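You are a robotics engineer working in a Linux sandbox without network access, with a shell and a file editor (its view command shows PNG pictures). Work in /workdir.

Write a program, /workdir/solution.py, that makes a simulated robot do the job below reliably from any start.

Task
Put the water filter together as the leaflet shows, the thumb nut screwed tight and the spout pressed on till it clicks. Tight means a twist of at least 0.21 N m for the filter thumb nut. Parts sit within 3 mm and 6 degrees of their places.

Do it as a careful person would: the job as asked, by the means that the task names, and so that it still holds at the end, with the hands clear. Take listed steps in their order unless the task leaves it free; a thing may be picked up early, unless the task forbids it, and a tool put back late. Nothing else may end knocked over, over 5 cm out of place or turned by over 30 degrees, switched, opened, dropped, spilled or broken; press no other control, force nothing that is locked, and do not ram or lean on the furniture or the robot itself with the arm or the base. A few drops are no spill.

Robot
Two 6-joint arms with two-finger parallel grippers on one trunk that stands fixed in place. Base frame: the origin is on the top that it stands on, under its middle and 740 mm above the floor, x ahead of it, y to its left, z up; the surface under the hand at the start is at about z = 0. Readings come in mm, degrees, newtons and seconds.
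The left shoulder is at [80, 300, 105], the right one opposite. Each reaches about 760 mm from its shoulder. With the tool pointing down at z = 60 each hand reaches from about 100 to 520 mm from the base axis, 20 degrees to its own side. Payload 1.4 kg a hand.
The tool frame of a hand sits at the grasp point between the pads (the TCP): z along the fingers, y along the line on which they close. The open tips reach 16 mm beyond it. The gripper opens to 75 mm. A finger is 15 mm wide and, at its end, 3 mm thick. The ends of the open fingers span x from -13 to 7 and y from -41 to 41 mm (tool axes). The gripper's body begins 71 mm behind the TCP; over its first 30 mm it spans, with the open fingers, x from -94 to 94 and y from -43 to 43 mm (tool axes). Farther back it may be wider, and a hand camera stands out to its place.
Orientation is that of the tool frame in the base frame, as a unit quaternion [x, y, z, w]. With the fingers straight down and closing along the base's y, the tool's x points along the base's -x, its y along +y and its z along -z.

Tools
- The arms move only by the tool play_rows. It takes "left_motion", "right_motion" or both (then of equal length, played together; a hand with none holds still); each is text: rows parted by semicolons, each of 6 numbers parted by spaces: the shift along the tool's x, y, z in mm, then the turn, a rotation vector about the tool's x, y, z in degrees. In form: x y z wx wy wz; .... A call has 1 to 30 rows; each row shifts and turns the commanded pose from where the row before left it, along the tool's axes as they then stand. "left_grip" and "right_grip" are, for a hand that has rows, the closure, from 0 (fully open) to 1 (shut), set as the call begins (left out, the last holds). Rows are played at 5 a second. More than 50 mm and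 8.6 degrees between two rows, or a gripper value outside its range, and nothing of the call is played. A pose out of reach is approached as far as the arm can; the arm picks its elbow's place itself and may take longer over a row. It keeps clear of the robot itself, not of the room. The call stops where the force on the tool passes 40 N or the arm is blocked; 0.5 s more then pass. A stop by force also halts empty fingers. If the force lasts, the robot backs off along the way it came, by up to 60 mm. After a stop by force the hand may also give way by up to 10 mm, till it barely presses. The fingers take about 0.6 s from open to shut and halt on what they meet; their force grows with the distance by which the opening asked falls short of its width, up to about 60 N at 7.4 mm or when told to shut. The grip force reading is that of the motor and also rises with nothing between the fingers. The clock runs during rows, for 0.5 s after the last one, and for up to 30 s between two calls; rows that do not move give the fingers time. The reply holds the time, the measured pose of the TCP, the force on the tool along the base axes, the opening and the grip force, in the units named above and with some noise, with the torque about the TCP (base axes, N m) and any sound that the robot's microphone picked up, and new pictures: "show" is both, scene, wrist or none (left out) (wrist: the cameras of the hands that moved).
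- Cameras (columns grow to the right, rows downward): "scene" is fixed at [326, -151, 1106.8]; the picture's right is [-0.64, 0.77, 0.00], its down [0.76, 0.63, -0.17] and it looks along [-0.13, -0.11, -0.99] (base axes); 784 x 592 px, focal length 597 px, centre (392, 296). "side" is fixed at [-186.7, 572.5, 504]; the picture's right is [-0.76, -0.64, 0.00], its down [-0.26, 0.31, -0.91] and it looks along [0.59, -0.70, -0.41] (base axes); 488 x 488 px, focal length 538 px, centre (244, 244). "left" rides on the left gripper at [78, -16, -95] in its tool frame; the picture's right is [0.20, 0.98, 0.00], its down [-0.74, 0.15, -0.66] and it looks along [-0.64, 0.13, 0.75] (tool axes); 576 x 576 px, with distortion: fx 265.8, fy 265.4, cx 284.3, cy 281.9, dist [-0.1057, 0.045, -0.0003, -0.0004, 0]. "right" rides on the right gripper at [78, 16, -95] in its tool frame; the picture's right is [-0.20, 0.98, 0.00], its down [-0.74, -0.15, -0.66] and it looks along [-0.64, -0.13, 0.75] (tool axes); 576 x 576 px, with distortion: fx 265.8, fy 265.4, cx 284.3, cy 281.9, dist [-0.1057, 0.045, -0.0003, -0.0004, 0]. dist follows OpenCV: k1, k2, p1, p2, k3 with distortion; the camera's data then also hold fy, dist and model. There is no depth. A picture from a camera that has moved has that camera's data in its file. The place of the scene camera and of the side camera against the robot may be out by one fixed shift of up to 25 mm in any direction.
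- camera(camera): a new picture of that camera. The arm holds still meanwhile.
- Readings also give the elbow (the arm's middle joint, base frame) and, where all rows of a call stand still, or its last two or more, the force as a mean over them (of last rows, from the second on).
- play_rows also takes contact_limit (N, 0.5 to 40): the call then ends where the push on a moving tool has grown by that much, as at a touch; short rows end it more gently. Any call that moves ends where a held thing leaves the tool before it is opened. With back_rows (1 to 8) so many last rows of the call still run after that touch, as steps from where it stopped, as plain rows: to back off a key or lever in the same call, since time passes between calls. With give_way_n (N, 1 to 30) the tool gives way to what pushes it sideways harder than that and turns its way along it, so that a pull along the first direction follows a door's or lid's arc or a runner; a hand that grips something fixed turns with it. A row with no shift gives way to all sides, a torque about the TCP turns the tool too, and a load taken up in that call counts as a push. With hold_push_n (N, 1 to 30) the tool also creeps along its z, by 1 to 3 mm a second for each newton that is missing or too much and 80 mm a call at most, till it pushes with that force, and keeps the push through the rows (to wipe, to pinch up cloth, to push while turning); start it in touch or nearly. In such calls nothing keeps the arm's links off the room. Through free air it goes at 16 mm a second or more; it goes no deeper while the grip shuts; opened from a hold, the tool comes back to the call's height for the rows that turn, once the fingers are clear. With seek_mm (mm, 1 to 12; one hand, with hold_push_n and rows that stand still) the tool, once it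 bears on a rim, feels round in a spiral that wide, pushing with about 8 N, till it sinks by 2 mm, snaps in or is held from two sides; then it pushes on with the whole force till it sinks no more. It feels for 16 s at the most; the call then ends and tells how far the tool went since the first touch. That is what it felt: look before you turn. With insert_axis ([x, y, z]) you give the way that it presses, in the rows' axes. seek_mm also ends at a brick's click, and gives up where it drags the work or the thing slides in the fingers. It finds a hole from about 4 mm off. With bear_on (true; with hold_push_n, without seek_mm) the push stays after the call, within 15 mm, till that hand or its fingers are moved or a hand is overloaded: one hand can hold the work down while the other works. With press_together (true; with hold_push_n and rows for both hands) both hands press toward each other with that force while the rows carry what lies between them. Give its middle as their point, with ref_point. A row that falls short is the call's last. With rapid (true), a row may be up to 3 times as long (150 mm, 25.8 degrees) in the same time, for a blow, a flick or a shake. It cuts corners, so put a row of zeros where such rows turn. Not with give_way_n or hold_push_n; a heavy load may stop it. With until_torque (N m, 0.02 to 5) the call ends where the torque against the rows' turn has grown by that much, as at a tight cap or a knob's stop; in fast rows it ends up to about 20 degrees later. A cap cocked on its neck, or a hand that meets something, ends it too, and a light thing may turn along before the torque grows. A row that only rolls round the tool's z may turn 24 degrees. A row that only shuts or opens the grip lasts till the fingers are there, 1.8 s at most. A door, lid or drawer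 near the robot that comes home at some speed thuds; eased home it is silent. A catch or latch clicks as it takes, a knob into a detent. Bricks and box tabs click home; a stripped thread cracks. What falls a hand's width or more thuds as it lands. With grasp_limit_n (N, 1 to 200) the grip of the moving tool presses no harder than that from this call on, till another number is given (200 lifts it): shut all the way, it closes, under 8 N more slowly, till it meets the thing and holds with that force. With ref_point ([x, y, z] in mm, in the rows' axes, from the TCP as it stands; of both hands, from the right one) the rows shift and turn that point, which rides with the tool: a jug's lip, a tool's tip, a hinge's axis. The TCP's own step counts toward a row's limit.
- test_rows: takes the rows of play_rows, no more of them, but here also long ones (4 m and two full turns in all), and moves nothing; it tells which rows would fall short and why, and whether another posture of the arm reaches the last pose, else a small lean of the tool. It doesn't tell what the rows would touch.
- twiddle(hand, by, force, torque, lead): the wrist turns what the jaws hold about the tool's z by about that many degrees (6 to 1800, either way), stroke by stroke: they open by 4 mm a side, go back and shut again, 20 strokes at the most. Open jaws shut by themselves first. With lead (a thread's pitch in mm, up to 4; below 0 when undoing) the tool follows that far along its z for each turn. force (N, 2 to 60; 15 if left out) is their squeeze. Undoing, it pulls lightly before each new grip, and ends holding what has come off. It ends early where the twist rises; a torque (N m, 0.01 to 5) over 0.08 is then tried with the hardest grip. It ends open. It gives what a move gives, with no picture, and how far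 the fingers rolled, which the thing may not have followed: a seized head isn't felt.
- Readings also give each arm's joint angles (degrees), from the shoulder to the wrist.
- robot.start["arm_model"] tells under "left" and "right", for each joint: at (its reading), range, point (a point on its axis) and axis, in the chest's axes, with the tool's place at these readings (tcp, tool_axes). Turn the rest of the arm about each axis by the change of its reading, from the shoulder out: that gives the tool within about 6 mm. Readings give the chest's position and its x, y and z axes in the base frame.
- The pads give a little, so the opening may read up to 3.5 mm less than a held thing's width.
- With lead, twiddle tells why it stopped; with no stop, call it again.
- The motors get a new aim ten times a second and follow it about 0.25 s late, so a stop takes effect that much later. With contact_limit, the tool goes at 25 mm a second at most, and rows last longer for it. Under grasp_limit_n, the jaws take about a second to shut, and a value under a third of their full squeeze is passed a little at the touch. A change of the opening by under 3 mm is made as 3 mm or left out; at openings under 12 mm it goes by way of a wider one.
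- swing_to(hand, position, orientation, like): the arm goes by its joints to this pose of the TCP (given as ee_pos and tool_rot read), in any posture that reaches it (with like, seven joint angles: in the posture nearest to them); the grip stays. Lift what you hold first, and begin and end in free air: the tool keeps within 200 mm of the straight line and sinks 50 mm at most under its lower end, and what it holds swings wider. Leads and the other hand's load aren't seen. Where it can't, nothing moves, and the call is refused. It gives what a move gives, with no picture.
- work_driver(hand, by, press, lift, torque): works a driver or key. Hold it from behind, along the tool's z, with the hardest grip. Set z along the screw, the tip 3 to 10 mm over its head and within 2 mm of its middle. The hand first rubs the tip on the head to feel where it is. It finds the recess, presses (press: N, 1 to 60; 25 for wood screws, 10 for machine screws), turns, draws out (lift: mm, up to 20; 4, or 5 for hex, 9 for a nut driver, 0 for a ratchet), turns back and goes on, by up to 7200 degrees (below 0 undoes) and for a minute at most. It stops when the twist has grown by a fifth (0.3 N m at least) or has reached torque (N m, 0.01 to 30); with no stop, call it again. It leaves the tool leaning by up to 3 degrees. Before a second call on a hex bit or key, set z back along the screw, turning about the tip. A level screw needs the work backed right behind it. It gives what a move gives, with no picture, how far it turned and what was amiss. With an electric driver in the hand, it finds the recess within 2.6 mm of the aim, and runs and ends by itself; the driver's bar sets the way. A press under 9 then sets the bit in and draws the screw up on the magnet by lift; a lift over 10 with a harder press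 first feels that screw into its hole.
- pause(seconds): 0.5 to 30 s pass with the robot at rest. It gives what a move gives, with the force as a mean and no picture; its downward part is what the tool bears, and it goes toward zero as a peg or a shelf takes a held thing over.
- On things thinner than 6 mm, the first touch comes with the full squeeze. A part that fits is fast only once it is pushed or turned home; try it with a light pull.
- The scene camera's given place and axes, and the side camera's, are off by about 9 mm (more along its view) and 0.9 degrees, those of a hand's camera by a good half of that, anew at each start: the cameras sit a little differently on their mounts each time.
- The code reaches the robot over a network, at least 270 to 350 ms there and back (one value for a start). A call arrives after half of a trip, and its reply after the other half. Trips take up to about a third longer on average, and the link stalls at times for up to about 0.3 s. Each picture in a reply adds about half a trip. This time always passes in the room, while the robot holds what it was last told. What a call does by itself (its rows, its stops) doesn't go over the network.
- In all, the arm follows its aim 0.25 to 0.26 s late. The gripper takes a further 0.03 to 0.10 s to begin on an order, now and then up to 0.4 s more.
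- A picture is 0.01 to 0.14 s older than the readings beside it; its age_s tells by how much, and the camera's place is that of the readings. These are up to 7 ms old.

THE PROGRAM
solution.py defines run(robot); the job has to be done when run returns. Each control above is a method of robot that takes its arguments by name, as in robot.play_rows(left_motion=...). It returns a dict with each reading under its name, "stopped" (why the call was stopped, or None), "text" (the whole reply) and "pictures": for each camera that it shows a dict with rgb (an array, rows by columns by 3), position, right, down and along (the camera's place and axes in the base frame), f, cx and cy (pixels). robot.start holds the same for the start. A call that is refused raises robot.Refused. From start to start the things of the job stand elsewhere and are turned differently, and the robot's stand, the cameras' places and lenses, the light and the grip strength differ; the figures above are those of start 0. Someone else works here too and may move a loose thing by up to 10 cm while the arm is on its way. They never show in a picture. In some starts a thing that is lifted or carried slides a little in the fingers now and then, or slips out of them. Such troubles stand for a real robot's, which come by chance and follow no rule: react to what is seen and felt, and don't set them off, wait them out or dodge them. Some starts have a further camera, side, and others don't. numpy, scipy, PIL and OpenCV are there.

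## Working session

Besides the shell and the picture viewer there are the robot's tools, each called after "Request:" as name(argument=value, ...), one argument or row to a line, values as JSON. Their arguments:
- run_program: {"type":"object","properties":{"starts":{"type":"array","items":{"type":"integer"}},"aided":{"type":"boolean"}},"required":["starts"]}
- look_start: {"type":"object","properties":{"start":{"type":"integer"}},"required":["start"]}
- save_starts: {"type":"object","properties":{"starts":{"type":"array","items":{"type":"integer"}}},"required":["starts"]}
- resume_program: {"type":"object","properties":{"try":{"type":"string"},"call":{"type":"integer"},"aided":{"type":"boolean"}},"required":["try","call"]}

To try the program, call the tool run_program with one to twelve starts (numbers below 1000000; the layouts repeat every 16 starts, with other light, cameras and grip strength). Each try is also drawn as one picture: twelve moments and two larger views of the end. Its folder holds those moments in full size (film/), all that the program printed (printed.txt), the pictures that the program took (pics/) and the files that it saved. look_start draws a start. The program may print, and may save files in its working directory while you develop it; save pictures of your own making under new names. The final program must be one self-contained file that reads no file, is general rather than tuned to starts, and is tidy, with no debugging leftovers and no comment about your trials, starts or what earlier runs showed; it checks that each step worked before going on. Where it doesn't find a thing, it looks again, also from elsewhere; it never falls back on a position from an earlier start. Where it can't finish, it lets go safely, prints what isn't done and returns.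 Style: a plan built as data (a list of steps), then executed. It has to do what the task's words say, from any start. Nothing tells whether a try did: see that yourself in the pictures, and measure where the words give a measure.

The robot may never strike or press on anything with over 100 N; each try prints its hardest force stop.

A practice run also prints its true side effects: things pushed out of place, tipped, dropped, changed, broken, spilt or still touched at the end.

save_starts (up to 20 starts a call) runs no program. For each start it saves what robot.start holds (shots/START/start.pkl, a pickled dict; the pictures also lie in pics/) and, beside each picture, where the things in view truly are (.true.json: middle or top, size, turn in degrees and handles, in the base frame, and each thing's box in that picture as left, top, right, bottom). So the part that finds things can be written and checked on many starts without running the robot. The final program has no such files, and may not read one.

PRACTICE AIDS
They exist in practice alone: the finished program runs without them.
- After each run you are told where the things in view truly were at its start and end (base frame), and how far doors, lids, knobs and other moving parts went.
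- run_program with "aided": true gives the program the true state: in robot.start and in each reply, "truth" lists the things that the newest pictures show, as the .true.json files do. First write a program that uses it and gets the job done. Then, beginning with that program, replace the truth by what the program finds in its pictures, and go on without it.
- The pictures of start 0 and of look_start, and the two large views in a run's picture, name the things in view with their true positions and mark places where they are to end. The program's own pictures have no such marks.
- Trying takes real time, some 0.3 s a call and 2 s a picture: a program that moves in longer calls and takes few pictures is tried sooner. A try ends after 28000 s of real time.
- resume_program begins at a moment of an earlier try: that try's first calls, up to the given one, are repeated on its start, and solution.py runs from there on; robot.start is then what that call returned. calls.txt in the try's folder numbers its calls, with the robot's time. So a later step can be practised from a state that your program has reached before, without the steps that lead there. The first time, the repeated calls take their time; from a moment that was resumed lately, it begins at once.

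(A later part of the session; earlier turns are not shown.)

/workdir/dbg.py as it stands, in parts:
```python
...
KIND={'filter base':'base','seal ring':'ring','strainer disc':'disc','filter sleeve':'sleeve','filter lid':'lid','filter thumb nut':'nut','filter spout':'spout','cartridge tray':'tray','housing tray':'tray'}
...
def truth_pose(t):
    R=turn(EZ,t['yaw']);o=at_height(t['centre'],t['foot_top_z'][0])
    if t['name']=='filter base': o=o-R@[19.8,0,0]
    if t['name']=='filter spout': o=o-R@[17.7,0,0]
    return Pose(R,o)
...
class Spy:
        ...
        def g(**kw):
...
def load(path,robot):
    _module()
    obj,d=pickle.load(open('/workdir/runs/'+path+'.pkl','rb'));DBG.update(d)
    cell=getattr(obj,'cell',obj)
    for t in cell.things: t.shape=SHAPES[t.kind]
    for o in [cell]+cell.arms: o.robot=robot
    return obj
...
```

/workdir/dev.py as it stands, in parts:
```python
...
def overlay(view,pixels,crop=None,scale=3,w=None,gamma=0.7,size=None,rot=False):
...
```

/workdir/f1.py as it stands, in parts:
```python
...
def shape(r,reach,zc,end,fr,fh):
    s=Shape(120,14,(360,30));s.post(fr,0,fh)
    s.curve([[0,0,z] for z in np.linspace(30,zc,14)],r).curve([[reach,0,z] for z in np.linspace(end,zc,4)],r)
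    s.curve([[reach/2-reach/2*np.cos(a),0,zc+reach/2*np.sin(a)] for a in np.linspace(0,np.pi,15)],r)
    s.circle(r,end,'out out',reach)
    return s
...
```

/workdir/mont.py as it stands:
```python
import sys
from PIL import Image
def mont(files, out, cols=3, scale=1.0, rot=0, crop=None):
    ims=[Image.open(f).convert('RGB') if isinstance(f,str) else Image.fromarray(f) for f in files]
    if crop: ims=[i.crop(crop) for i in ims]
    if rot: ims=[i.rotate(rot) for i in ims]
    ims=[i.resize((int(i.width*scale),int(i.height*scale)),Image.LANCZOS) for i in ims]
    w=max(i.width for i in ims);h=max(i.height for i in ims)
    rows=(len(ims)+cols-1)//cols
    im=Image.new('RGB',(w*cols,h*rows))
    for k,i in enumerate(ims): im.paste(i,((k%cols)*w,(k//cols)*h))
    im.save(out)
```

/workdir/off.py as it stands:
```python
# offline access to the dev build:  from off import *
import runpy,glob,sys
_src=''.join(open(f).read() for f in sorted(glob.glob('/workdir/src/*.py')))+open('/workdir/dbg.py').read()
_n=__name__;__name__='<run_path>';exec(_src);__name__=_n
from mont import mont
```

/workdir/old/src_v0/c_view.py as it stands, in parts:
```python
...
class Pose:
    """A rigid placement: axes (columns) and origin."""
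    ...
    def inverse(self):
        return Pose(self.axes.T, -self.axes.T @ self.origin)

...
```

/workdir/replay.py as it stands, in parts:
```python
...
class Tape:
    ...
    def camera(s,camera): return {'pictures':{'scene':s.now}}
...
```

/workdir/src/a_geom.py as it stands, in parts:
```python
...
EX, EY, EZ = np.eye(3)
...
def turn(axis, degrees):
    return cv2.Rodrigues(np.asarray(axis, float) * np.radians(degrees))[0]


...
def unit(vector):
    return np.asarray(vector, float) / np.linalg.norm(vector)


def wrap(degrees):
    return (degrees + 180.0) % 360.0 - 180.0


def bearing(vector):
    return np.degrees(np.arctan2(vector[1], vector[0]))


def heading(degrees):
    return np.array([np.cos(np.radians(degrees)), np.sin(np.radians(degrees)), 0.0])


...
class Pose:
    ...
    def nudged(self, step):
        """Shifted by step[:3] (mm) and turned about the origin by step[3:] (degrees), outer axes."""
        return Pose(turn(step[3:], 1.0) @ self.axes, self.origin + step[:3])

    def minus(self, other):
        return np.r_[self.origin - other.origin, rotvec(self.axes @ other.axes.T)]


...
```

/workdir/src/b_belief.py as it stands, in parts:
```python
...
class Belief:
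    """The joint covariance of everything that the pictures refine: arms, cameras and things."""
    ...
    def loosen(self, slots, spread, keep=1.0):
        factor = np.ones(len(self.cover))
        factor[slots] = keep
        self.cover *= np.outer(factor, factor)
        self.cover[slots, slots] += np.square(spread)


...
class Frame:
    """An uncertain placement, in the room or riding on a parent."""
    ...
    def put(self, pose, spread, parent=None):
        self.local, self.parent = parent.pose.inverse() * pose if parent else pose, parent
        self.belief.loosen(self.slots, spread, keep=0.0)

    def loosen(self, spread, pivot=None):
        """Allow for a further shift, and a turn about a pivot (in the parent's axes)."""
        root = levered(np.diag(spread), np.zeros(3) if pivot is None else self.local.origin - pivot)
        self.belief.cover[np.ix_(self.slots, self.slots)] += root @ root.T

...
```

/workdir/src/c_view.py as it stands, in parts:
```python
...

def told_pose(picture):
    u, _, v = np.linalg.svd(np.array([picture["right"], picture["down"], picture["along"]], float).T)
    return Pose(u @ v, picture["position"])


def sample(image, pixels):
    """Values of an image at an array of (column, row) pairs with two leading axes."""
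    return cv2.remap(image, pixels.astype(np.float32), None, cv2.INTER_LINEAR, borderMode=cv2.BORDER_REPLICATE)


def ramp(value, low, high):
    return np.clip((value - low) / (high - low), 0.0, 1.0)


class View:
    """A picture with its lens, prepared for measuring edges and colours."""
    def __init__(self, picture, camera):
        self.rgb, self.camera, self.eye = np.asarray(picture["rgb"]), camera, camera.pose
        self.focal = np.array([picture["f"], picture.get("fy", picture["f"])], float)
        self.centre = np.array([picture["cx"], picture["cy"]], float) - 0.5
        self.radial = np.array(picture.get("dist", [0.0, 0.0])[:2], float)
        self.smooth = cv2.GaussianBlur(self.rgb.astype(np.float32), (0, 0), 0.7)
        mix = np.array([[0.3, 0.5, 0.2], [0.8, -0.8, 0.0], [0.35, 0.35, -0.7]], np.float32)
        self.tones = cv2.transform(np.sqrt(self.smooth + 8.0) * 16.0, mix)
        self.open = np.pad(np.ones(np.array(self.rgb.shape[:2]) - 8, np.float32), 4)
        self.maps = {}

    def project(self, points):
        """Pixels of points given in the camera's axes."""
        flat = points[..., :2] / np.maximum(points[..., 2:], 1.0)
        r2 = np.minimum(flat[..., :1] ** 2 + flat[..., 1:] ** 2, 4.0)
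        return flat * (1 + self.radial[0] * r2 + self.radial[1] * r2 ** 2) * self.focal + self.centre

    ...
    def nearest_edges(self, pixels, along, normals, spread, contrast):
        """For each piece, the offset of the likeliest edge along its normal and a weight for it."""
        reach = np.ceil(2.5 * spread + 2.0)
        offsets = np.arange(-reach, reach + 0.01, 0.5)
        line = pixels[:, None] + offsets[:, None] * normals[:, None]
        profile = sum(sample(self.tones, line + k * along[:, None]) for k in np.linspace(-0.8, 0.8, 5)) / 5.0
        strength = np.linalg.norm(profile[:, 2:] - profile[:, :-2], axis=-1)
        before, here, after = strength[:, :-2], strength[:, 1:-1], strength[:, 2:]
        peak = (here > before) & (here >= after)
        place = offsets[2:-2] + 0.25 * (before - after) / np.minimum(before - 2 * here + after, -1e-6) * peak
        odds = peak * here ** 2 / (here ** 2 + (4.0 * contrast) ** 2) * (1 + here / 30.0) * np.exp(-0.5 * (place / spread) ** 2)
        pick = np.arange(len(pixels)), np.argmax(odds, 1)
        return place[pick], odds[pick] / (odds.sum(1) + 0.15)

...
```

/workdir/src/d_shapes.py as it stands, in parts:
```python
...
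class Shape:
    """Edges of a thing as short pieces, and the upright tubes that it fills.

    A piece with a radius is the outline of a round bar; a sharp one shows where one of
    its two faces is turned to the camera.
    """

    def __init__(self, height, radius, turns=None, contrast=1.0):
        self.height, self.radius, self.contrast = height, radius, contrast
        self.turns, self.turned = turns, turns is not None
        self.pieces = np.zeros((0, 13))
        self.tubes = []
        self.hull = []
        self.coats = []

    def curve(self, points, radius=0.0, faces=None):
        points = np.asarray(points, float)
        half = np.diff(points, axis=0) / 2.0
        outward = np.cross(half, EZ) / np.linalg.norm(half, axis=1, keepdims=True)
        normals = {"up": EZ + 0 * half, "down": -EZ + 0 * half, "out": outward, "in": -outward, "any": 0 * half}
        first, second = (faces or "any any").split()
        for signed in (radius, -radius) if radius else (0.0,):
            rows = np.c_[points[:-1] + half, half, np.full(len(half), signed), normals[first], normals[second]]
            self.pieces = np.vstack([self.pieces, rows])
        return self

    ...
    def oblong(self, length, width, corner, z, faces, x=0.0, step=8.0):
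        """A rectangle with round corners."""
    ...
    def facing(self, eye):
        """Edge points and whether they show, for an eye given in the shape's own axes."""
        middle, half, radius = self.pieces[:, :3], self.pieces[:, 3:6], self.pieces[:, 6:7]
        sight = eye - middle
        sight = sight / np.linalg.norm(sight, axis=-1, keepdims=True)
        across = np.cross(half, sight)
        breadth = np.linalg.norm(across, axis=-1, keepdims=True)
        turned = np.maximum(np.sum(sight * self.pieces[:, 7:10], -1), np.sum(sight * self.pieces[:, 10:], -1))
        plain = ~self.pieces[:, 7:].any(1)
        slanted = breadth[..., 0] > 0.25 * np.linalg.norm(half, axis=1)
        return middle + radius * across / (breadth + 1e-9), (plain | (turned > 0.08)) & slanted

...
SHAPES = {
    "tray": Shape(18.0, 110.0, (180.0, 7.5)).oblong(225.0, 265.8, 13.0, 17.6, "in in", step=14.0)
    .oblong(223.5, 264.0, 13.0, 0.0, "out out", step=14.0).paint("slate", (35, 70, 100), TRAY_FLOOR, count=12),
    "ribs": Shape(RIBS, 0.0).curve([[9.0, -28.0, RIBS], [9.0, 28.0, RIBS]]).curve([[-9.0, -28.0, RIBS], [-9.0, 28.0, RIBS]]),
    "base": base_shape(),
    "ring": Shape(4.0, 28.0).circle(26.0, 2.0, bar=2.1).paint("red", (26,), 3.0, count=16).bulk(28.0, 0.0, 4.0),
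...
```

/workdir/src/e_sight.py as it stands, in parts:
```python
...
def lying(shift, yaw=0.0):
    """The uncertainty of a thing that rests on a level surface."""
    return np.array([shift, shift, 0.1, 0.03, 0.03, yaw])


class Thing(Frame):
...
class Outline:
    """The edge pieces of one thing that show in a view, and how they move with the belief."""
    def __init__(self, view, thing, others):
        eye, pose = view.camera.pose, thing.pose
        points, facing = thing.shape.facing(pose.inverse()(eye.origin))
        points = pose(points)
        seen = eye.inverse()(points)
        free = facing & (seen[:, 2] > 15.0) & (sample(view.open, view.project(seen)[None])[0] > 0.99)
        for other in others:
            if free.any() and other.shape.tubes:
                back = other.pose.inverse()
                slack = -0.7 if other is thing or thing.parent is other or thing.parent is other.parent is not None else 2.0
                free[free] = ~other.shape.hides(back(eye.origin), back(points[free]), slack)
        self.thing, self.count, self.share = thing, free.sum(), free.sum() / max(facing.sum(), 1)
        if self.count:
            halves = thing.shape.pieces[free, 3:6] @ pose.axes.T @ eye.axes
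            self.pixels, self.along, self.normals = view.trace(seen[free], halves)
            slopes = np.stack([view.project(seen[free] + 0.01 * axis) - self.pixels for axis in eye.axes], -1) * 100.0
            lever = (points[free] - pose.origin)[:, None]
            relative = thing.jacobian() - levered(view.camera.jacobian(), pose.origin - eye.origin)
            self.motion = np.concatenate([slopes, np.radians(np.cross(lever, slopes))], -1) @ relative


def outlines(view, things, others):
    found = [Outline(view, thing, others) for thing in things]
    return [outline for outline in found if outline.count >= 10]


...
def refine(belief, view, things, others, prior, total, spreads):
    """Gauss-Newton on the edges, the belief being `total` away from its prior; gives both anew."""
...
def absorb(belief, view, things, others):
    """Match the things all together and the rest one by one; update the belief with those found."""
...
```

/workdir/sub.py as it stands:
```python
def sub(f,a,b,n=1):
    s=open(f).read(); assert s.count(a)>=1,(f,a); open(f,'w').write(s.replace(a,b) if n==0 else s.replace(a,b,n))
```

```bash
cd /workdir && cp -r src old/src_ctx4a && cat > e1.py <<'EOF'
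from sub import sub
c='src/c_view.py';d='src/d_shapes.py'
sub(c,'''        mix = np.array([[0.3, 0.5, 0.2], [0.8, -0.8, 0.0], [0.35, 0.35, -0.7]], np.float32)
        self.tones = cv2.transform(np.sqrt(self.smooth + 8.0) * 16.0, mix)
''','''        self.tones = cv2.transform(np.sqrt(self.smooth + 8.0) * 16.0, TONES)
''')
sub(c,'''def told_pose(''','''TONES = np.array([[0.3, 0.5, 0.2], [0.8, -0.8, 0.0], [0.35, 0.35, -0.7]], np.float32)
GAMMA = [1.0]


def told_pose(''')
sub(c,'''        profile = sum(sample(self.tones, line + k * along[:, None]) for k in np.linspace(-0.8, 0.8, 5)) / 5.0
''','''        profile = sum(sample(self.smooth, line + k * along[:, None]) for k in np.linspace(-0.8, 0.8, 5)) / 5.0 + 8.0
        level = profile.mean(1, keepdims=True)
        profile = (8.0 / GAMMA[0] * np.sqrt(level) * (profile / level) ** GAMMA[0]) @ TONES.T
''')
sub(d,'''    A piece with a radius is the outline of a round bar; a sharp one shows where one of
    its two faces is turned to the camera.
''','''    A piece with a radius is the outline of a round bar. An edge shows where one of its two
    faces is turned to the camera; a soft edge only where the other one is turned away.
''')
sub(d,'np.zeros((0, 13))','np.zeros((0, 14))')
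sub(d,'''        first, second = (faces or "any any").split()
''','''        first, second, *soft = (faces or "any any").split()
''')
sub(d,'normals[first], normals[second]]','normals[first], normals[second], np.full(len(half), len(soft))]')
sub(d,'''        turned = np.maximum(np.sum(sight * self.pieces[:, 7:10], -1), np.sum(sight * self.pieces[:, 10:], -1))
        plain = ~self.pieces[:, 7:].any(1)
''','''        away, toward = np.sort([np.sum(sight * self.pieces[:, k:k + 3], -1) for k in (7, 10)], axis=0)
        turned = (toward > 0.08) & ((away < 0.05) | (self.pieces[:, 13] == 0.0))
        plain = ~self.pieces[:, 7:].any(1)
''')
sub(d,'(plain | (turned > 0.08)) & slanted','(plain | turned) & slanted')
sub('src/e_sight.py','''        self.thing, self.count, self.share =''','''        self.free = free
        self.thing, self.count, self.share =''')
EOF
python3 e1.py && cat > b3.py <<'EOF'
from off import *
from dev import overlay
import sys
D0=dict(d_rt=21.7,d_zt=6.7,d_rb=21.7,d_zb=.3,d_ri=19.6,d_zi=6.7,d_rh=6.3,d_zh=6.7,
 t_r=3.2,t_z=164.,t_bar=3.75,t_jz=136.,s_r=5.6,s_z=133.5,s_bar=5.8,
 p_l=150.,p_w=100.,p_z=20.8,p_l0=147.,p_w0=97.5,p_z0=0.,p_x=19.8,c_r=34.6,c_z=32.2,c_ri=30.5,c_r0=34.6,c_z0=21.5,n_r=3.2,n_z=39.,w_r=9.6,w_z=26.2,
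 l_rt=29.6,l_zt=16.,l_rb=29.6,l_zb=7.2,l_rs=29.6,l_rh=4.1,l_zh=16.,
 u_rt=15.6,u_zt=18.2,u_rb=15.6,u_zb=4.3,u_rs=15.6,
 g_r=26.,g_z=2.,g_b=2.1,v_r=27.6,v_rt=27.6,v_zt=116.,v_rb=27.6,
 y_l=225.,y_w=265.8,y_z=17.6,y_l0=223.5,y_w0=264.,y_z0=0.)
for c in 'crm': D0.update({c+'c_rt':22.,c+'c_zt':30.,c+'c_rb':22.,c+'c_zb':0.,c+'c_rs':22.,c+'c_rh':6.1})
def circ(s,r,z,faces,n,x=0.,bar=0.):
    return s.curve([heading(a)*r/np.cos(np.pi/n)+[x,0,z] for a in np.linspace(0,360,n+1)],bar,faces)
def bar(s,r,lo,hi,n,x=0.): return s.curve([[x,0,z] for z in np.linspace(lo,hi,n+1)],r)
def shapes(D):
    globals().update(D);S={}
    def new(k):
        s=copy(SHAPES[k]);s.pieces=np.zeros((0,14));S[k]=s;return s
    s=new('disc');circ(s,d_rt,d_zt,'up out soft',28);circ(s,d_rb,d_zb,'out down',28);circ(s,d_ri,d_zi,'up in soft',24);circ(s,d_rh,d_zh,'up in soft',10)
    for c,k in zip('crm',('carbon','resin','mineral')):
        s=new(k+' cartridge');circ(s,D[c+'c_rt'],D[c+'c_zt'],'up out',28);circ(s,D[c+'c_rb'],D[c+'c_zb'],'out down',28);bar(s,D[c+'c_rs'],3,27,4);circ(s,D[c+'c_rh'],D[c+'c_zt'],'up up',10)
    s=new('lid');circ(s,l_rt,l_zt,'up out',36);circ(s,l_rb,l_zb,'out down',36);bar(s,l_rs,8,15,1);circ(s,l_rh,l_zh,'up up',10)
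    s=new('nut');circ(s,u_rt,u_zt,'up out',20);circ(s,u_rb,u_zb,'out down',20);bar(s,u_rs,5,18,2)
    s=new('ring');circ(s,g_r,g_z,None,33,bar=g_b)
    s=new('sleeve');bar(s,v_r,0,116,19);circ(s,v_rt,v_zt,None,35);circ(s,v_rb,0,'out out',35)
    s=new('tray');s.oblong(y_l,y_w,13,y_z,'in in',step=14.5).oblong(y_l0,y_w0,13,y_z0,'out out',step=14.5)
    s=new('base');s.oblong(p_l,p_w,26,p_z,'up out',p_x,8.5).oblong(p_l0,p_w0,26,p_z0,'out out',p_x,8.5)
    circ(s,c_r,c_z,'up out',36);circ(s,c_ri,c_z,'up up',36);circ(s,c_r0,c_z0,'out out',36);bar(s,c_r,22,32,2)
    bar(s,s_bar,28,132,17);circ(s,s_r,s_z,'up out soft',10);bar(s,t_bar,137,162,5);circ(s,t_r,t_z,'up out',10);circ(s,t_bar,t_jz,'out out',10)
    bar(s,n_r,27,38,2,72.);circ(s,n_r,n_z,'up out',10,72.);circ(s,w_r,w_z,'up up',12,72.)
    S['spout']=SHAPES['spout'];return S
SEAT=[22,29,59,66,96,103,26,136]
def build(f):
    pic,ax,o,op,things,truth=pickle.load(open(f,'rb'))
    pairs=[]
    for k,a,p,fd in things:
        c=[t for t in truth if KIND.get(t['name'],t['name'])==k and 'foot_top_z' in t]
        if k=='ribs' or not c: continue
        t=min(c,key=lambda t:np.linalg.norm(truth_pose(t).origin-p));tp=truth_pose(t)
        if np.linalg.norm(tp.origin-p)<22: pairs.append((k,Pose(a,p),fd,t,tp))
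    near=[x for x in pairs if x[2] and x[0]!='spout' and np.linalg.norm(x[1].origin-o)>175]
    if not near: return None
    off=np.median([x[4].origin-x[1].origin for x in near],0);off[2]=0
    b=Belief();cam=Frame(b,Pose(ax,o+off),[1.5]*3+[.4]*3)
    v=View(pic,cam);v.open=op.astype(np.float32);del v.tones;T=[]
    for k,pose,fd,t,tp in pairs:
        H=SHAPES[k].height;pose=Pose(pose.axes,pose.origin+off);rest=min(abs(tp.origin[2]-z) for z in (0,6,13))<.6
        if k in('base','tray'):
            yaw=bearing(tp.axes[:,0]);yaw+=180*(abs(wrap(yaw-bearing(pose.axes[:,0])))>90);goal=Pose(turn(EZ,yaw),tp.origin*[1,1,0]);sd=lying(.35,.35)
        elif k=='spout': goal=pose;sd=lying(2,3)
        elif rest: goal=Pose(None,tp.origin);sd=lying(.35)
        else:
            goal=Pose(pose.axes,np.array(t['centre'])-pose.axes[:,2]*H/2);sd=[.35,.35,.35,1.5,1.5,0]
            if t.get('tilt',0)>6: continue
        th=Thing(b,k,goal,sd);th.t,th.est,th.was,th.rest=t,pose,fd,rest
        th.use=np.linalg.norm(goal.origin-pose.origin)<7 and np.linalg.norm(goal.origin-o)<480
        th.goal=goal;T.append(th)
    return dict(f=f,b=b,v=v,T=T,prior=b.cover.copy(),total=np.zeros(len(b.cover)))
def step(d,S,spreads):
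    for t in d['T']: t.shape=S[t.kind]
    use=[t for t in d['T'] if t.use]
    _,d['total']=refine(d['b'],d['v'],use,d['T'],d['prior'],d['total'],spreads)
def fit(data,D,spreads,fixed=()):
    keys=[k for k in D if k not in fixed]
    for spread in spreads:
        S=shapes(D);Sd=[shapes(dict(D,**{k:D[k]+1e-3})) for k in keys]
        dep={n:[j for j in range(len(keys)) if not np.array_equal(Sd[j][n].pieces,S[n].pieces)] for n in S}
        H=np.zeros((len(keys),)*2);g=np.zeros(len(keys));M={}
        for d in data:
            step(d,S,(spread,));v=d['v'];A=[];X=[];r=[];w=[]
            for l in outlines(v,[t for t in d['T'] if t.use],d['T']):
                t=l.thing;o,ww=v.nearest_edges(l.pixels,l.along,l.normals,spread,t.shape.contrast)
                m=np.mean((np.abs(o)<1.)*ramp(ww,.2,.6))
                if l.share>.3: M.setdefault(t.kind,[]).append(m)
                if m<.4: continue
                J=np.zeros((l.count,len(keys)));e=t.pose.inverse()(v.eye.origin)
                for j in dep[t.kind]:
                    px=v.project(v.eye.inverse()(t.pose(Sd[j][t.kind].facing(e)[0][l.free])))
                    J[:,j]=np.sum((px-l.pixels)*l.normals,1)/1e-3
                A.append(np.einsum('ka,kan->kn',l.normals,l.motion));X.append(J);r.append(o);w.append(ww/(.25*(1+l.count/25))/(1+(o/.7/spread)**2))
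            if not A: continue
            A,X,r,w=np.vstack(A),np.vstack(X),np.concatenate(r),np.concatenate(w)
            r=r+A@d['total'];C=np.linalg.solve(np.eye(A.shape[1])+d['prior']@(A.T*w)@A,d['prior']);B=(X.T*w)@A
            H+=(X.T*w)@X-B@C@B.T;g+=(X.T*w)@r-B@C@((A.T*w)@r)
        x=np.linalg.solve(H+np.eye(len(keys))/1.**2,g)*1.2
        for k,dx in zip(keys,x): D[k]+=dx
        print(spread,{k[:4]:round(float(np.mean(m)),3) for k,m in M.items()},flush=True)
    return D
def files(every=1):
    out=[]
    for r in sorted(glob.glob('runs/02[3-9]_start*')):
        F=sorted(glob.glob(r+'/v*.pkl'));out+=F[:{'024_start3':60,'024_start4':45,'024_start5':19,'024_start7':58,'023_start3':0}.get(r[5:],99)]
    return out[::every]
if __name__=='__main__':
    GAMMA[0]=float(sys.argv[1])
    data=[d for d in map(build,files(int(sys.argv[2]))) if d]
    D=dict(D0)
    for d in data: step(d,shapes(D),(1.8,1.3))
    D=fit(data,D,(1.1,.9,.8,.8,.8),fixed=('p_z0','y_z0'))
    print(GAMMA,len(data),{k:round(float(v),2) for k,v in D.items()})
    pickle.dump(D,open('D3_%s.pkl'%sys.argv[1],'wb'))
EOF
export OMP_NUM_THREADS=1 OPENBLAS_NUM_THREADS=1; (time python3 b3.py 0.5 2 > /tmp/g05 2>&1; python3 b3.py 1.6 2 > /tmp/g16 2>&1) & (python3 b3.py 1.0 2 > /tmp/g10 2>&1;python3 b3.py 2.2 2 > /tmp/g22 2>&1); wait; tail -n 2 /tmp/g05 /tmp/g10 /tmp/g16 /tmp/g22
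```

```text
==> /tmp/g05 <==
0.8 {'tray': 0.93, 'lid': 0.95, 'ring': 0.963, 'nut': 0.9, 'slee': 0.83, 'spou': 0.866, 'base': 0.797, 'mine': 0.92, 'resi': 0.922, 'disc': 0.861, 'carb': 0.888}
[0.5] 118 {'d_rt': 22.17, 'd_zt': 7.73, 'd_rb': 21.68, 'd_zb': 1.14, 'd_ri': 19.26, 'd_zi': 7.59, 'd_rh': 6.25, 'd_zh': 7.77, 't_r': 3.08, 't_z': 164.93, 't_bar': 3.73, 't_jz': 135.96, 's_r': 5.2, 's_z': 133.25, 's_bar': 5.84, 'p_l': 149.41, 'p_w': 99.68, 'p_z': 20.82, 'p_l0': 147.71, 'p_w0': 98.67, 'p_z0': 0.0, 'p_x': 19.42, 'c_r': 34.75, 'c_z': 32.68, 'c_ri': 30.09, 'c_r0': 35.62, 'c_z0': 23.36, 'n_r': 2.99, 'n_z': 38.93, 'w_r': 9.6, 'w_z': 26.0, 'l_rt': 29.73, 'l_zt': 15.81, 'l_rb': 29.22, 'l_zb': 6.71, 'l_rs': 30.08, 'l_rh': 4.06, 'l_zh': 15.96, 'u_rt': 15.46, 'u_zt': 18.32, 'u_rb': 15.02, 'u_zb': 3.92, 'u_rs': 15.59, 'g_r': 25.66, 'g_z': 3.03, 'g_b': 2.34, 'v_r': 28.28, 'v_rt': 27.8, 'v_zt': 116.0, 'v_rb': 27.56, 'y_l': 224.75, 'y_w': 265.24, 'y_z': 17.85, 'y_l0': 221.36, 'y_w0': 265.2, 'y_z0': 0.0, 'cc_rt': 22.1, 'cc_zt': 30.43, 'cc_rb': 21.99, 'cc_zb': 1.25, 'cc_rs': 21.81, 'cc_rh': 6.15, 'rc_rt': 22.37, 'rc_zt': 30.3, 'rc_rb': 22.17, 'rc_zb': 0.94, 'rc_rs': 22.1, 'rc_rh': 6.13, 'mc_rt': 22.6, 'mc_zt': 30.35, 'mc_rb': 22.46, 'mc_zb': 1.19, 'mc_rs': 22.42, 'mc_rh': 5.92}

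==> /tmp/g10 <==
0.8 {'tray': 0.922, 'lid': 0.955, 'ring': 0.963, 'nut': 0.868, 'slee': 0.826, 'spou': 0.869, 'base': 0.795, 'mine': 0.924, 'resi': 0.94, 'disc': 0.867, 'carb': 0.898}
[1.0] 118 {'d_rt': 22.05, 'd_zt': 7.89, 'd_rb': 21.76, 'd_zb': 1.5, 'd_ri': 19.24, 'd_zi': 7.66, 'd_rh': 6.5, 'd_zh': 7.85, 't_r': 3.04, 't_z': 164.98, 't_bar': 3.82, 't_jz': 136.0, 's_r': 5.28, 's_z': 133.26, 's_bar': 5.88, 'p_l': 149.31, 'p_w': 99.55, 'p_z': 20.85, 'p_l0': 147.56, 'p_w0': 98.52, 'p_z0': 0.0, 'p_x': 19.44, 'c_r': 34.82, 'c_z': 32.67, 'c_ri': 30.28, 'c_r0': 35.5, 'c_z0': 23.08, 'n_r': 3.03, 'n_z': 39.19, 'w_r': 9.76, 'w_z': 26.06, 'l_rt': 29.6, 'l_zt': 15.8, 'l_rb': 29.12, 'l_zb': 6.84, 'l_rs': 29.98, 'l_rh': 4.24, 'l_zh': 15.86, 'u_rt': 15.52, 'u_zt': 18.55, 'u_rb': 15.16, 'u_zb': 3.72, 'u_rs': 15.77, 'g_r': 25.66, 'g_z': 3.06, 'g_b': 2.33, 'v_r': 28.28, 'v_rt': 27.77, 'v_zt': 116.09, 'v_rb': 27.6, 'y_l': 225.05, 'y_w': 265.59, 'y_z': 18.12, 'y_l0': 221.5, 'y_w0': 265.27, 'y_z0': 0.0, 'cc_rt': 22.09, 'cc_zt': 30.67, 'cc_rb': 22.1, 'cc_zb': 1.12, 'cc_rs': 21.99, 'cc_rh': 6.75, 'rc_rt': 22.25, 'rc_zt': 30.43, 'rc_rb': 22.18, 'rc_zb': 0.86, 'rc_rs': 22.12, 'rc_rh': 6.63, 'mc_rt': 22.47, 'mc_zt': 30.44, 'mc_rb': 22.44, 'mc_zb': 1.29, 'mc_rs': 22.35, 'mc_rh': 6.19}

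==> /tmp/g16 <==
0.8 {'tray': 0.902, 'lid': 0.946, 'ring': 0.901, 'nut': 0.827, 'slee': 0.825, 'spou': 0.863, 'base': 0.795, 'mine': 0.923, 'resi': 0.949, 'disc': 0.871, 'carb': 0.899}
[1.6] 118 {'d_rt': 21.95, 'd_zt': 7.99, 'd_rb': 21.79, 'd_zb': 1.72, 'd_ri': 19.25, 'd_zi': 7.75, 'd_rh': 6.73, 'd_zh': 7.95, 't_r': 2.99, 't_z': 165.07, 't_bar': 3.91, 't_jz': 136.15, 's_r': 5.38, 's_z': 133.27, 's_bar': 5.92, 'p_l': 149.18, 'p_w': 99.38, 'p_z': 20.93, 'p_l0': 147.32, 'p_w0': 98.27, 'p_z0': 0.0, 'p_x': 19.46, 'c_r': 34.9, 'c_z': 32.75, 'c_ri': 30.41, 'c_r0': 35.38, 'c_z0': 22.85, 'n_r': 3.11, 'n_z': 39.46, 'w_r': 9.93, 'w_z': 26.13, 'l_rt': 29.46, 'l_zt': 15.83, 'l_rb': 29.04, 'l_zb': 7.06, 'l_rs': 29.86, 'l_rh': 4.39, 'l_zh': 15.85, 'u_rt': 15.6, 'u_zt': 18.81, 'u_rb': 15.4, 'u_zb': 3.8, 'u_rs': 15.95, 'g_r': 25.63, 'g_z': 3.43, 'g_b': 2.2, 'v_r': 28.28, 'v_rt': 27.75, 'v_zt': 116.11, 'v_rb': 27.63, 'y_l': 225.38, 'y_w': 265.93, 'y_z': 18.47, 'y_l0': 221.69, 'y_w0': 265.24, 'y_z0': 0.0, 'cc_rt': 21.97, 'cc_zt': 30.92, 'cc_rb': 22.25, 'cc_zb': 1.11, 'cc_rs': 22.11, 'cc_rh': 7.19, 'rc_rt': 22.14, 'rc_zt': 30.58, 'rc_rb': 22.16, 'rc_zb': 0.75, 'rc_rs': 22.15, 'rc_rh': 7.05, 'mc_rt': 22.33, 'mc_zt': 30.54, 'mc_rb': 22.41, 'mc_zb': 1.42, 'mc_rs': 22.27, 'mc_rh': 6.45}

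==> /tmp/g22 <==
0.8 {'tray': 0.884, 'lid': 0.939, 'ring': 0.845, 'nut': 0.787, 'slee': 0.814, 'spou': 0.857, 'base': 0.791, 'mine': 0.925, 'resi': 0.944, 'disc': 0.861, 'carb': 0.887}
[2.2] 118 {'d_rt': 21.87, 'd_zt': 8.11, 'd_rb': 21.77, 'd_zb': 1.87, 'd_ri': 19.25, 'd_zi': 7.81, 'd_rh': 6.89, 'd_zh': 8.01, 't_r': 2.96, 't_z': 165.05, 't_bar': 3.99, 't_jz': 136.2, 's_r': 5.43, 's_z': 133.35, 's_bar': 5.97, 'p_l': 149.12, 'p_w': 99.28, 'p_z': 20.88, 'p_l0': 147.17, 'p_w0': 98.12, 'p_z0': 0.0, 'p_x': 19.47, 'c_r': 34.99, 'c_z': 32.71, 'c_ri': 30.53, 'c_r0': 35.31, 'c_z0': 22.6, 'n_r': 3.16, 'n_z': 39.61, 'w_r': 10.08, 'w_z': 26.09, 'l_rt': 29.34, 'l_zt': 15.91, 'l_rb': 28.92, 'l_zb': 7.19, 'l_rs': 29.56, 'l_rh': 4.52, 'l_zh': 15.9, 'u_rt': 15.67, 'u_zt': 19.0, 'u_rb': 15.56, 'u_zb': 3.88, 'u_rs': 16.04, 'g_r': 25.65, 'g_z': 4.0, 'g_b': 1.87, 'v_r': 28.24, 'v_rt': 27.74, 'v_zt': 116.3, 'v_rb': 27.61, 'y_l': 226.14, 'y_w': 266.11, 'y_z': 18.82, 'y_l0': 221.86, 'y_w0': 264.68, 'y_z0': 0.0, 'cc_rt': 21.97, 'cc_zt': 31.09, 'cc_rb': 22.36, 'cc_zb': 1.1, 'cc_rs': 22.18, 'cc_rh': 7.4, 'rc_rt': 22.05, 'rc_zt': 30.66, 'rc_rb': 22.14, 'rc_zb': 0.67, 'rc_rs': 22.2, 'rc_rh': 7.23, 'mc_rt': 22.23, 'mc_zt': 30.67, 'mc_rb': 22.38, 'mc_zb': 1.63, 'mc_rs': 22.21, 'mc_rh': 6.66}
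real	0m26.158s
user	0m24.744s
sys	0m0.920s
```

```bash
cd /workdir && export OMP_NUM_THREADS=1 OPENBLAS_NUM_THREADS=1; sed -i "s/fixed=('p_z0','y_z0')/fixed=('d_zt','t_z')/; s/t_z=164.,/t_z=164.,/" b3.py && sed -i "s/    D=dict(D0)$/    D=pickle.load(open('D3_1.6.pkl','rb'));D={k:v-(1.05 if '_z' in k or k=='t_jz' else 0) for k,v in D.items()};D.update(t_z=164.,d_zt=6.85)/" b3.py && sed -i "s/cam=Frame(b,Pose(ax,o+off),/cam=Frame(b,Pose(ax,o+off-[0,0,1.]),/" b3.py && python3 b3.py 1.5 1 | tail -2
cat > t11.py <<'EOF'
from b3 import *
GAMMA[0]=1.5;D=pickle.load(open('D3_1.5.pkl','rb'));S=shapes(D);rng=np.random.default_rng(0)
E={}
for f in files():
    d=build(f)
    if not d: continue
    T=d['T'];base=[t for t in T if t.kind=='base']
    held=[t for t in T if base and t.goal.origin[2]>161 and np.linalg.norm((t.goal.origin-base[0].goal.origin)[:2])<15 and t.kind!='sleeve']
    if not held: continue
    h=held[0];base=base[0];v=d['v'];b=d['b']
    v.tones=cv2.transform(np.sqrt(v.smooth+8)*16,TONES)
    step(d,S,(1.8,1.2,.9));b.cover=d['prior'].copy()
    for t in T:
        if t.rest or t.kind in('base','tray'): t.loosen(lying(.8,.5*t.shape.turned))
    truth=h.goal.origin+h.goal.axes[:,2]*h.shape.height/2-base.goal.origin
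    keep=[(m,m.local) for m in b.members];c0=b.cover.copy()
    for k in range(2):
        for m,l in keep: m.local=l
        b.cover=c0.copy();sd=np.array([1.5,1.5,1.5,2,2,0]);h.local=h.local.nudged(sd*rng.normal(size=6));h.loosen(sd)
        absorb(b,v,[t for t in T if t.use or t is h],T)
        R=turn(EZ,bearing(h.pose.origin-v.eye.origin)).T
        e=R@(h.pose.origin+h.pose.axes[:,2]*h.shape.height/2-base.pose.origin-truth)
        E.setdefault(h.kind,[]).append(np.r_[e,h.found,h.match])
        if np.abs(e).max()>2: print(f,h.kind,e,h.found,'%.2f'%h.match)
for k,e in E.items(): print(k,len(e),np.round(np.mean(e,0),2).tolist(),np.round(np.std(e,0),2).tolist())
EOF
python3 t11.py
```

```text
0.8 {'tray': 0.901, 'lid': 0.954, 'ring': 0.944, 'nut': 0.848, 'slee': 0.869, 'spou': 0.864, 'mine': 0.924, 'resi': 0.945, 'disc': 0.876, 'carb': 0.89, 'base': 0.814}
[1.5] 235 {'d_rt': 22.01, 'd_zt': 6.85, 'd_rb': 21.84, 'd_zb': 0.6, 'd_ri': 19.26, 'd_zi': 6.63, 'd_rh': 6.69, 'd_zh': 6.83, 't_r': 2.97, 't_z': 164.0, 't_bar': 3.91, 't_jz': 134.59, 's_r': 5.78, 's_z': 130.9, 's_bar': 5.93, 'p_l': 149.23, 'p_w': 99.42, 'p_z': 20.11, 'p_l0': 147.96, 'p_w0': 98.8, 'p_z0': 0.18, 'p_x': 19.5, 'c_r': 34.9, 'c_z': 31.9, 'c_ri': 30.41, 'c_r0': 35.52, 'c_z0': 22.33, 'n_r': 3.09, 'n_z': 38.65, 'w_r': 9.91, 'w_z': 25.47, 'l_rt': 29.49, 'l_zt': 15.02, 'l_rb': 29.09, 'l_zb': 6.27, 'l_rs': 29.78, 'l_rh': 4.36, 'l_zh': 15.07, 'u_rt': 15.63, 'u_zt': 17.92, 'u_rb': 15.35, 'u_zb': 2.91, 'u_rs': 15.91, 'g_r': 25.65, 'g_z': 2.2, 'g_b': 2.35, 'v_r': 28.42, 'v_rt': 27.82, 'v_zt': 115.15, 'v_rb': 27.95, 'y_l': 225.43, 'y_w': 265.94, 'y_z': 17.65, 'y_l0': 223.24, 'y_w0': 265.91, 'y_z0': 0.76, 'cc_rt': 21.99, 'cc_zt': 30.05, 'cc_rb': 22.25, 'cc_zb': 0.31, 'cc_rs': 22.14, 'cc_rh': 7.1, 'rc_rt': 22.19, 'rc_zt':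 29.65, 'rc_rb': 22.18, 'rc_zb': -0.13, 'rc_rs': 22.21, 'rc_rh': 6.97, 'mc_rt': 22.36, 'mc_zt': 29.66, 'mc_rb': 22.4, 'mc_zb': 0.51, 'mc_rs': 22.3, 'mc_rh': 6.38}
runs/023_start0/v041.pkl disc [-2.56  0.52  1.09] True 0.58
runs/024_start3/v047.pkl disc [ 2.19  0.39 -0.58] True 0.86
runs/024_start3/v052.pkl mineral cartridge [-2.92  0.85  1.35] True 0.70
runs/024_start4/v032.pkl disc [ 2.06 -0.39 -3.65] True 0.76
runs/024_start4/v043.pkl disc [ 0.79  0.2  -2.47] True 0.78
runs/024_start4/v044.pkl disc [ 2.37 -0.86 -2.6 ] True 0.89
runs/024_start5/v017.pkl disc [ 2.18  0.51 -0.72] True 0.83
runs/024_start5/v017.pkl disc [ 2.34  0.58 -1.58] True 0.66
ring 20 [-0.07, -0.04, -0.21, 1.0, 0.96] [0.71, 0.56, 0.58, 0.0, 0.08]
disc 50 [0.21, 0.01, -0.33, 1.0, 0.85] [1.11, 0.49, 0.93, 0.0, 0.09]
carbon cartridge 16 [0.45, -0.01, 0.08, 1.0, 0.93] [0.54, 0.41, 0.42, 0.0, 0.05]
resin cartridge 18 [0.21, -0.14, 0.37, 1.0, 0.95] [0.44, 0.32, 0.33, 0.0, 0.02]
mineral cartridge 8 [-0.35, 0.14, 0.41, 1.0, 0.75] [1.2, 0.53, 0.47, 0.0, 0.04]
lid 4 [0.37, -0.35, 0.5, 1.0, 0.81] [0.25, 0.18, 0.15, 0.0, 0.04]
nut 4 [1.16, -0.42, -0.88, 1.0, 0.99] [0.18, 0.13, 0.11, 0.0, 0.02]
```

```bash
cd /workdir && export OMP_NUM_THREADS=1 OPENBLAS_NUM_THREADS=1; cat > t12.py <<'EOF'
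from b3 import *
GAMMA[0]=1.5;D=pickle.load(open('D3_1.5.pkl','rb'));S=shapes(D)
ims=[]
for r,n in [('023_start0',41),('024_start3',47),('024_start4',32),('024_start4',44),('024_start5',17),('024_start7',39)]:
    d=build('runs/%s/v%03d.pkl'%(r,n));v=d['v'];T=d['T']
    h=min([t for t in T if t.kind=='disc'],key=lambda t:np.linalg.norm(t.goal.origin-v.eye.origin))
    step(d,S,(1.8,1.2,.9,.8))
    l=Outline(v,h,T);o,w=v.nearest_edges(l.pixels,l.along,l.normals,.8,1.)
    px=v.project(v.eye.inverse()(h.pose([[0,0,0]])))[0]
    v.rgb=(v.rgb*(0.6+0.4*v.open[...,None])).astype(np.uint8)
    print(r,n,h.use,h.pose.minus(h.goal),np.round(np.degrees(h.pose.axes[:2,2]),1),h.t)
    ims.append(overlay(v,l.pixels,np.r_[px-[55,44],px+[55,44]],size=640,rot=True,gamma=0.8,w=w*(np.abs(o)<.7)))
mont(ims,'v/a.png',3)
EOF
python3 t12.py
```

```text
023_start0 41 True [ 0.02 -0.07 -0.06 -0.15 -0.05  0.  ] [0.2 0.1] {'name': 'strainer disc', 'centre': [333.0, -226.0, 174.0], 'size': [44.0, 44.0, 7.0], 'yaw': -17.0, 'tilt': 2, 'foot_top_z': [169.0, 178.0]}
024_start3 47 True [-0.11  0.12  0.08  1.03 -0.78  0.  ] [0.9 0.6] {'name': 'strainer disc', 'centre': [345.0, 79.0, 168.0], 'size': [44.0, 44.0, 7.0], 'yaw': 7.0, 'tilt': 1, 'foot_top_z': [164.0, 172.0]}
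024_start4 32 True [ 0.02 -0.01 -0.06  0.19  0.23 -0.  ] [ 0.6 -0.4] {'name': 'strainer disc', 'centre': [260.0, -255.0, 175.0], 'size': [44.0, 44.0, 7.0], 'yaw': -18.0, 'tilt': 1, 'foot_top_z': [171.0, 179.0]}
024_start4 44 True [-0.07 -0.14 -0.22  0.89  0.35 -0.  ] [ 1.7 -0.2] {'name': 'strainer disc', 'centre': [262.0, -256.0, 177.0], 'size': [44.0, 44.0, 7.0], 'yaw': -9.0, 'tilt': 1, 'foot_top_z': [173.0, 181.0]}
024_start5 17 True [-0.03 -0.08  0.05 -0.62 -2.51  0.  ] [-0.8  0.2] {'name': 'strainer disc', 'centre': [279.0, -257.0, 183.0], 'size': [44.0, 44.0, 7.0], 'yaw': -17.0, 'tilt': 1, 'foot_top_z': [179.0, 187.0]}
024_start7 39 True [ 0.03  0.22 -0.23 -1.91 -0.76  0.01] [-0.8  2.2] {'name': 'strainer disc', 'centre': [261.0, 83.0, 174.0], 'size': [44.0, 44.0, 7.0], 'yaw': -66.0, 'tilt': 2, 'foot_top_z': [169.0, 178.0]}
```

View /workdir/v/a.png

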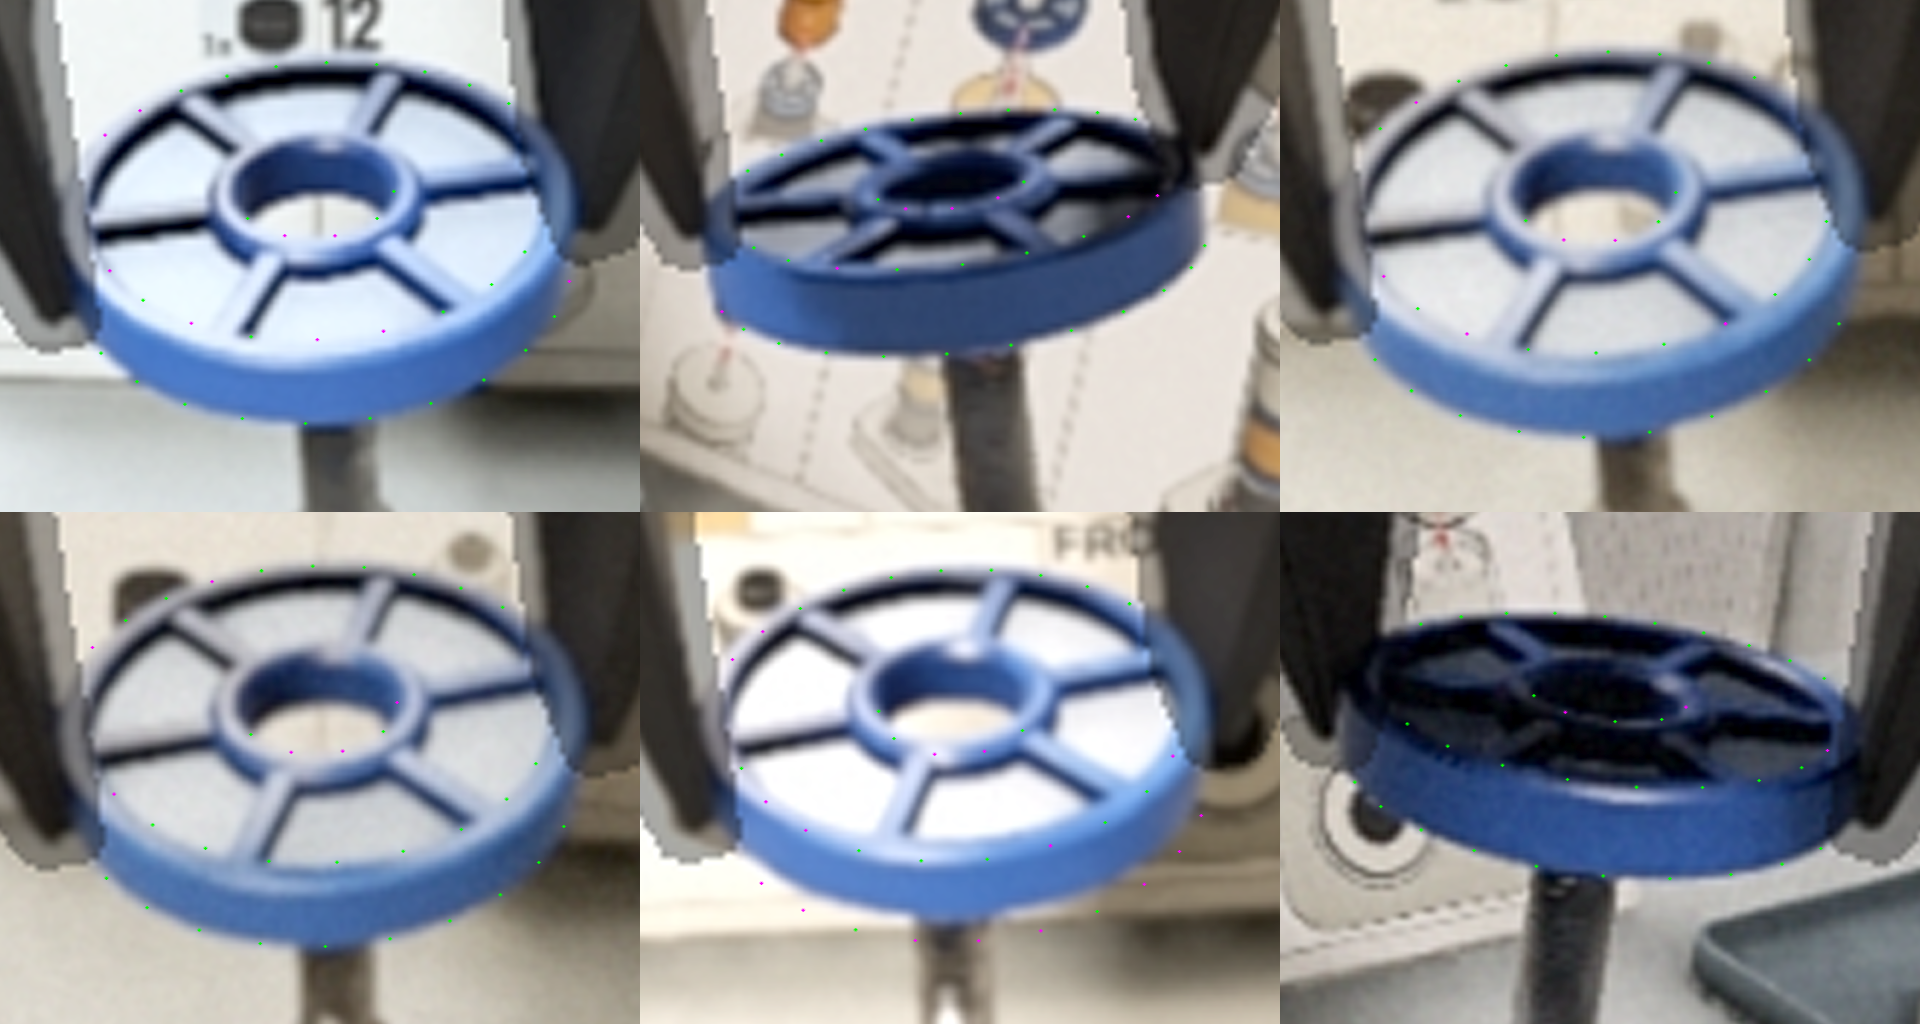

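```bash
cd /workdir && export OMP_NUM_THREADS=1 OPENBLAS_NUM_THREADS=1; cat > t13.py <<'EOF'
from b3 import *
import b3
GAMMA[0]=1.5;D=pickle.load(open('D3_1.5.pkl','rb'))
cases=[]
S=shapes(D)
for f in files():
    d=build(f)
    if not d: continue
    T=d['T'];v=d['v'];base=[t for t in T if t.kind=='base']
    held=[t for t in T if t.kind=='disc' and not t.rest and np.linalg.norm(t.goal.origin-v.eye.origin)<150]
    if not held: continue
    h=held[0];h.use=False;step(d,S,(1.8,1.2,.9))
    cases.append((f,v.camera.pose,h.goal,h.t))
pickle.dump([(f,c.axes,c.origin,g.axes,g.origin,t) for f,c,g,t in cases],open('disc_cases.pkl','wb'));print(len(cases))
EOF
python3 t13.py; cat > t14.py <<'EOF'
from b3 import *
import off
GAMMA[0]=1.5
cases=pickle.load(open('disc_cases.pkl','rb'))
def disc(inner=False,n=40,rt=22.,zt=6.85,rb=21.85,zb=.6,rs=22.1):
    s=copy(SHAPES['disc']);s.pieces=np.zeros((0,14))
    circ(s,rt,zt,'up out soft',n);circ(s,rb,zb,'out down',n);bar(s,rs,1,6,2)
    if inner: circ(s,19.26,6.63,'up in soft',24);circ(s,6.69,6.83,'up in soft',10)
    return s
def trial(name,shape,unmask,mix,sd=1.5,show=False):
    rng=np.random.default_rng(0);E=[];TONES[:]=mix
    for f,ca,co,ga,go,t in cases:
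        pic,_,_,op,_,_=pickle.load(open(f,'rb'))
        b=Belief();cam=Frame(b,Pose(ca,co),np.zeros(6));v=View(pic,cam)
        if not unmask: v.open=op.astype(np.float32)
        h=Thing(b,'disc',Pose(ga,go),np.zeros(6),None,shape);h.doubted=True
        for k in range(3):
            s=np.array([sd,sd,sd,2,2,0]);h.put(Pose(ga,go).nudged(s*rng.normal(size=6)),s);absorb(b,v,[h],[h])
            ray=unit(go-co);e=h.pose([0,0,3.5])-t['centre'];side=unit(np.cross(ray,EZ))
            E.append([e@ray,e@side,e@np.cross(side,ray),h.found,h.match,np.degrees(np.arccos(h.pose.axes[2,2]))-t.get('tilt',0),np.sqrt(ray@b.cover[6:9,6:9]@ray)])
            if show and np.linalg.norm(e)>2: print(f,np.round(E[-1],2))
    E=np.array(E);print(name,'mean',np.round(E.mean(0),2).tolist(),'sd',np.round(E.std(0),2).tolist(),'>2:',np.mean(np.linalg.norm(E[:,:3],axis=1)>2).round(3),flush=True)
T0=TONES.copy();T1=T0*[[.5],[1],[1.5]]
if __name__=='__main__':
    trial('inner masked',disc(True),False,T0)
    trial('inner open',disc(True),True,T0)
    trial('outer masked',disc(),False,T0)
    trial('outer open',disc(),True,T0)
    trial('outer open chroma',disc(),True,T1)
    trial('outer open chroma2',disc(),True,T0*[[.25],[1],[2]],show=True)
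EOF
python3 t14.py
```

```text
39
inner masked mean [0.15, 0.02, -0.08, 1.0, 0.88, 0.35, 0.97] sd [1.07, 0.55, 0.49, 0.0, 0.06, 0.75, 0.09] >2: 0.111
inner open mean [0.36, 0.03, -0.09, 1.0, 0.87, 0.26, 0.74] sd [1.0, 0.52, 0.49, 0.0, 0.05, 0.66, 0.06] >2: 0.12
outer masked mean [0.1, 0.03, -0.07, 1.0, 0.95, 0.42, 1.02] sd [1.15, 0.56, 0.49, 0.0, 0.04, 0.79, 0.1] >2: 0.12
outer open mean [0.41, 0.05, -0.08, 1.0, 0.91, 0.28, 0.73] sd [0.96, 0.51, 0.49, 0.0, 0.04, 0.66, 0.06] >2: 0.103
outer open chroma mean [0.43, 0.03, -0.02, 1.0, 0.93, 0.21, 0.73] sd [0.94, 0.49, 0.49, 0.0, 0.05, 0.62, 0.06] >2: 0.111
runs/024_start4/v019.pkl [1.97 0.59 0.45 1.   0.84 0.38 0.74]
runs/024_start4/v019.pkl [2.61 0.55 0.47 1.   0.86 1.61 0.75]
runs/024_start4/v020.pkl [ 2.13  0.01 -0.49  1.    0.84 -0.28  0.75]
runs/024_start4/v044.pkl [ 2.08  0.65 -0.53  1.    0.95  0.05  0.72]
runs/024_start5/v017.pkl [ 2.31 -0.11  1.06  1.    0.89 -0.29  0.78]
runs/024_start5/v018.pkl [ 2.03 -0.01  1.    1.    0.95  0.    0.75]
runs/024_start7/v055.pkl [-1.58  1.55 -0.18  1.    0.98  0.03  0.58]
runs/024_start7/v055.pkl [-1.82  1.57 -0.17  1.    0.98  0.1   0.61]
outer open chroma2 mean [0.32, 0.02, 0.06, 1.0, 0.92, 0.19, 0.74] sd [0.89, 0.49, 0.5, 0.0, 0.05, 0.64, 0.06] >2: 0.068
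```

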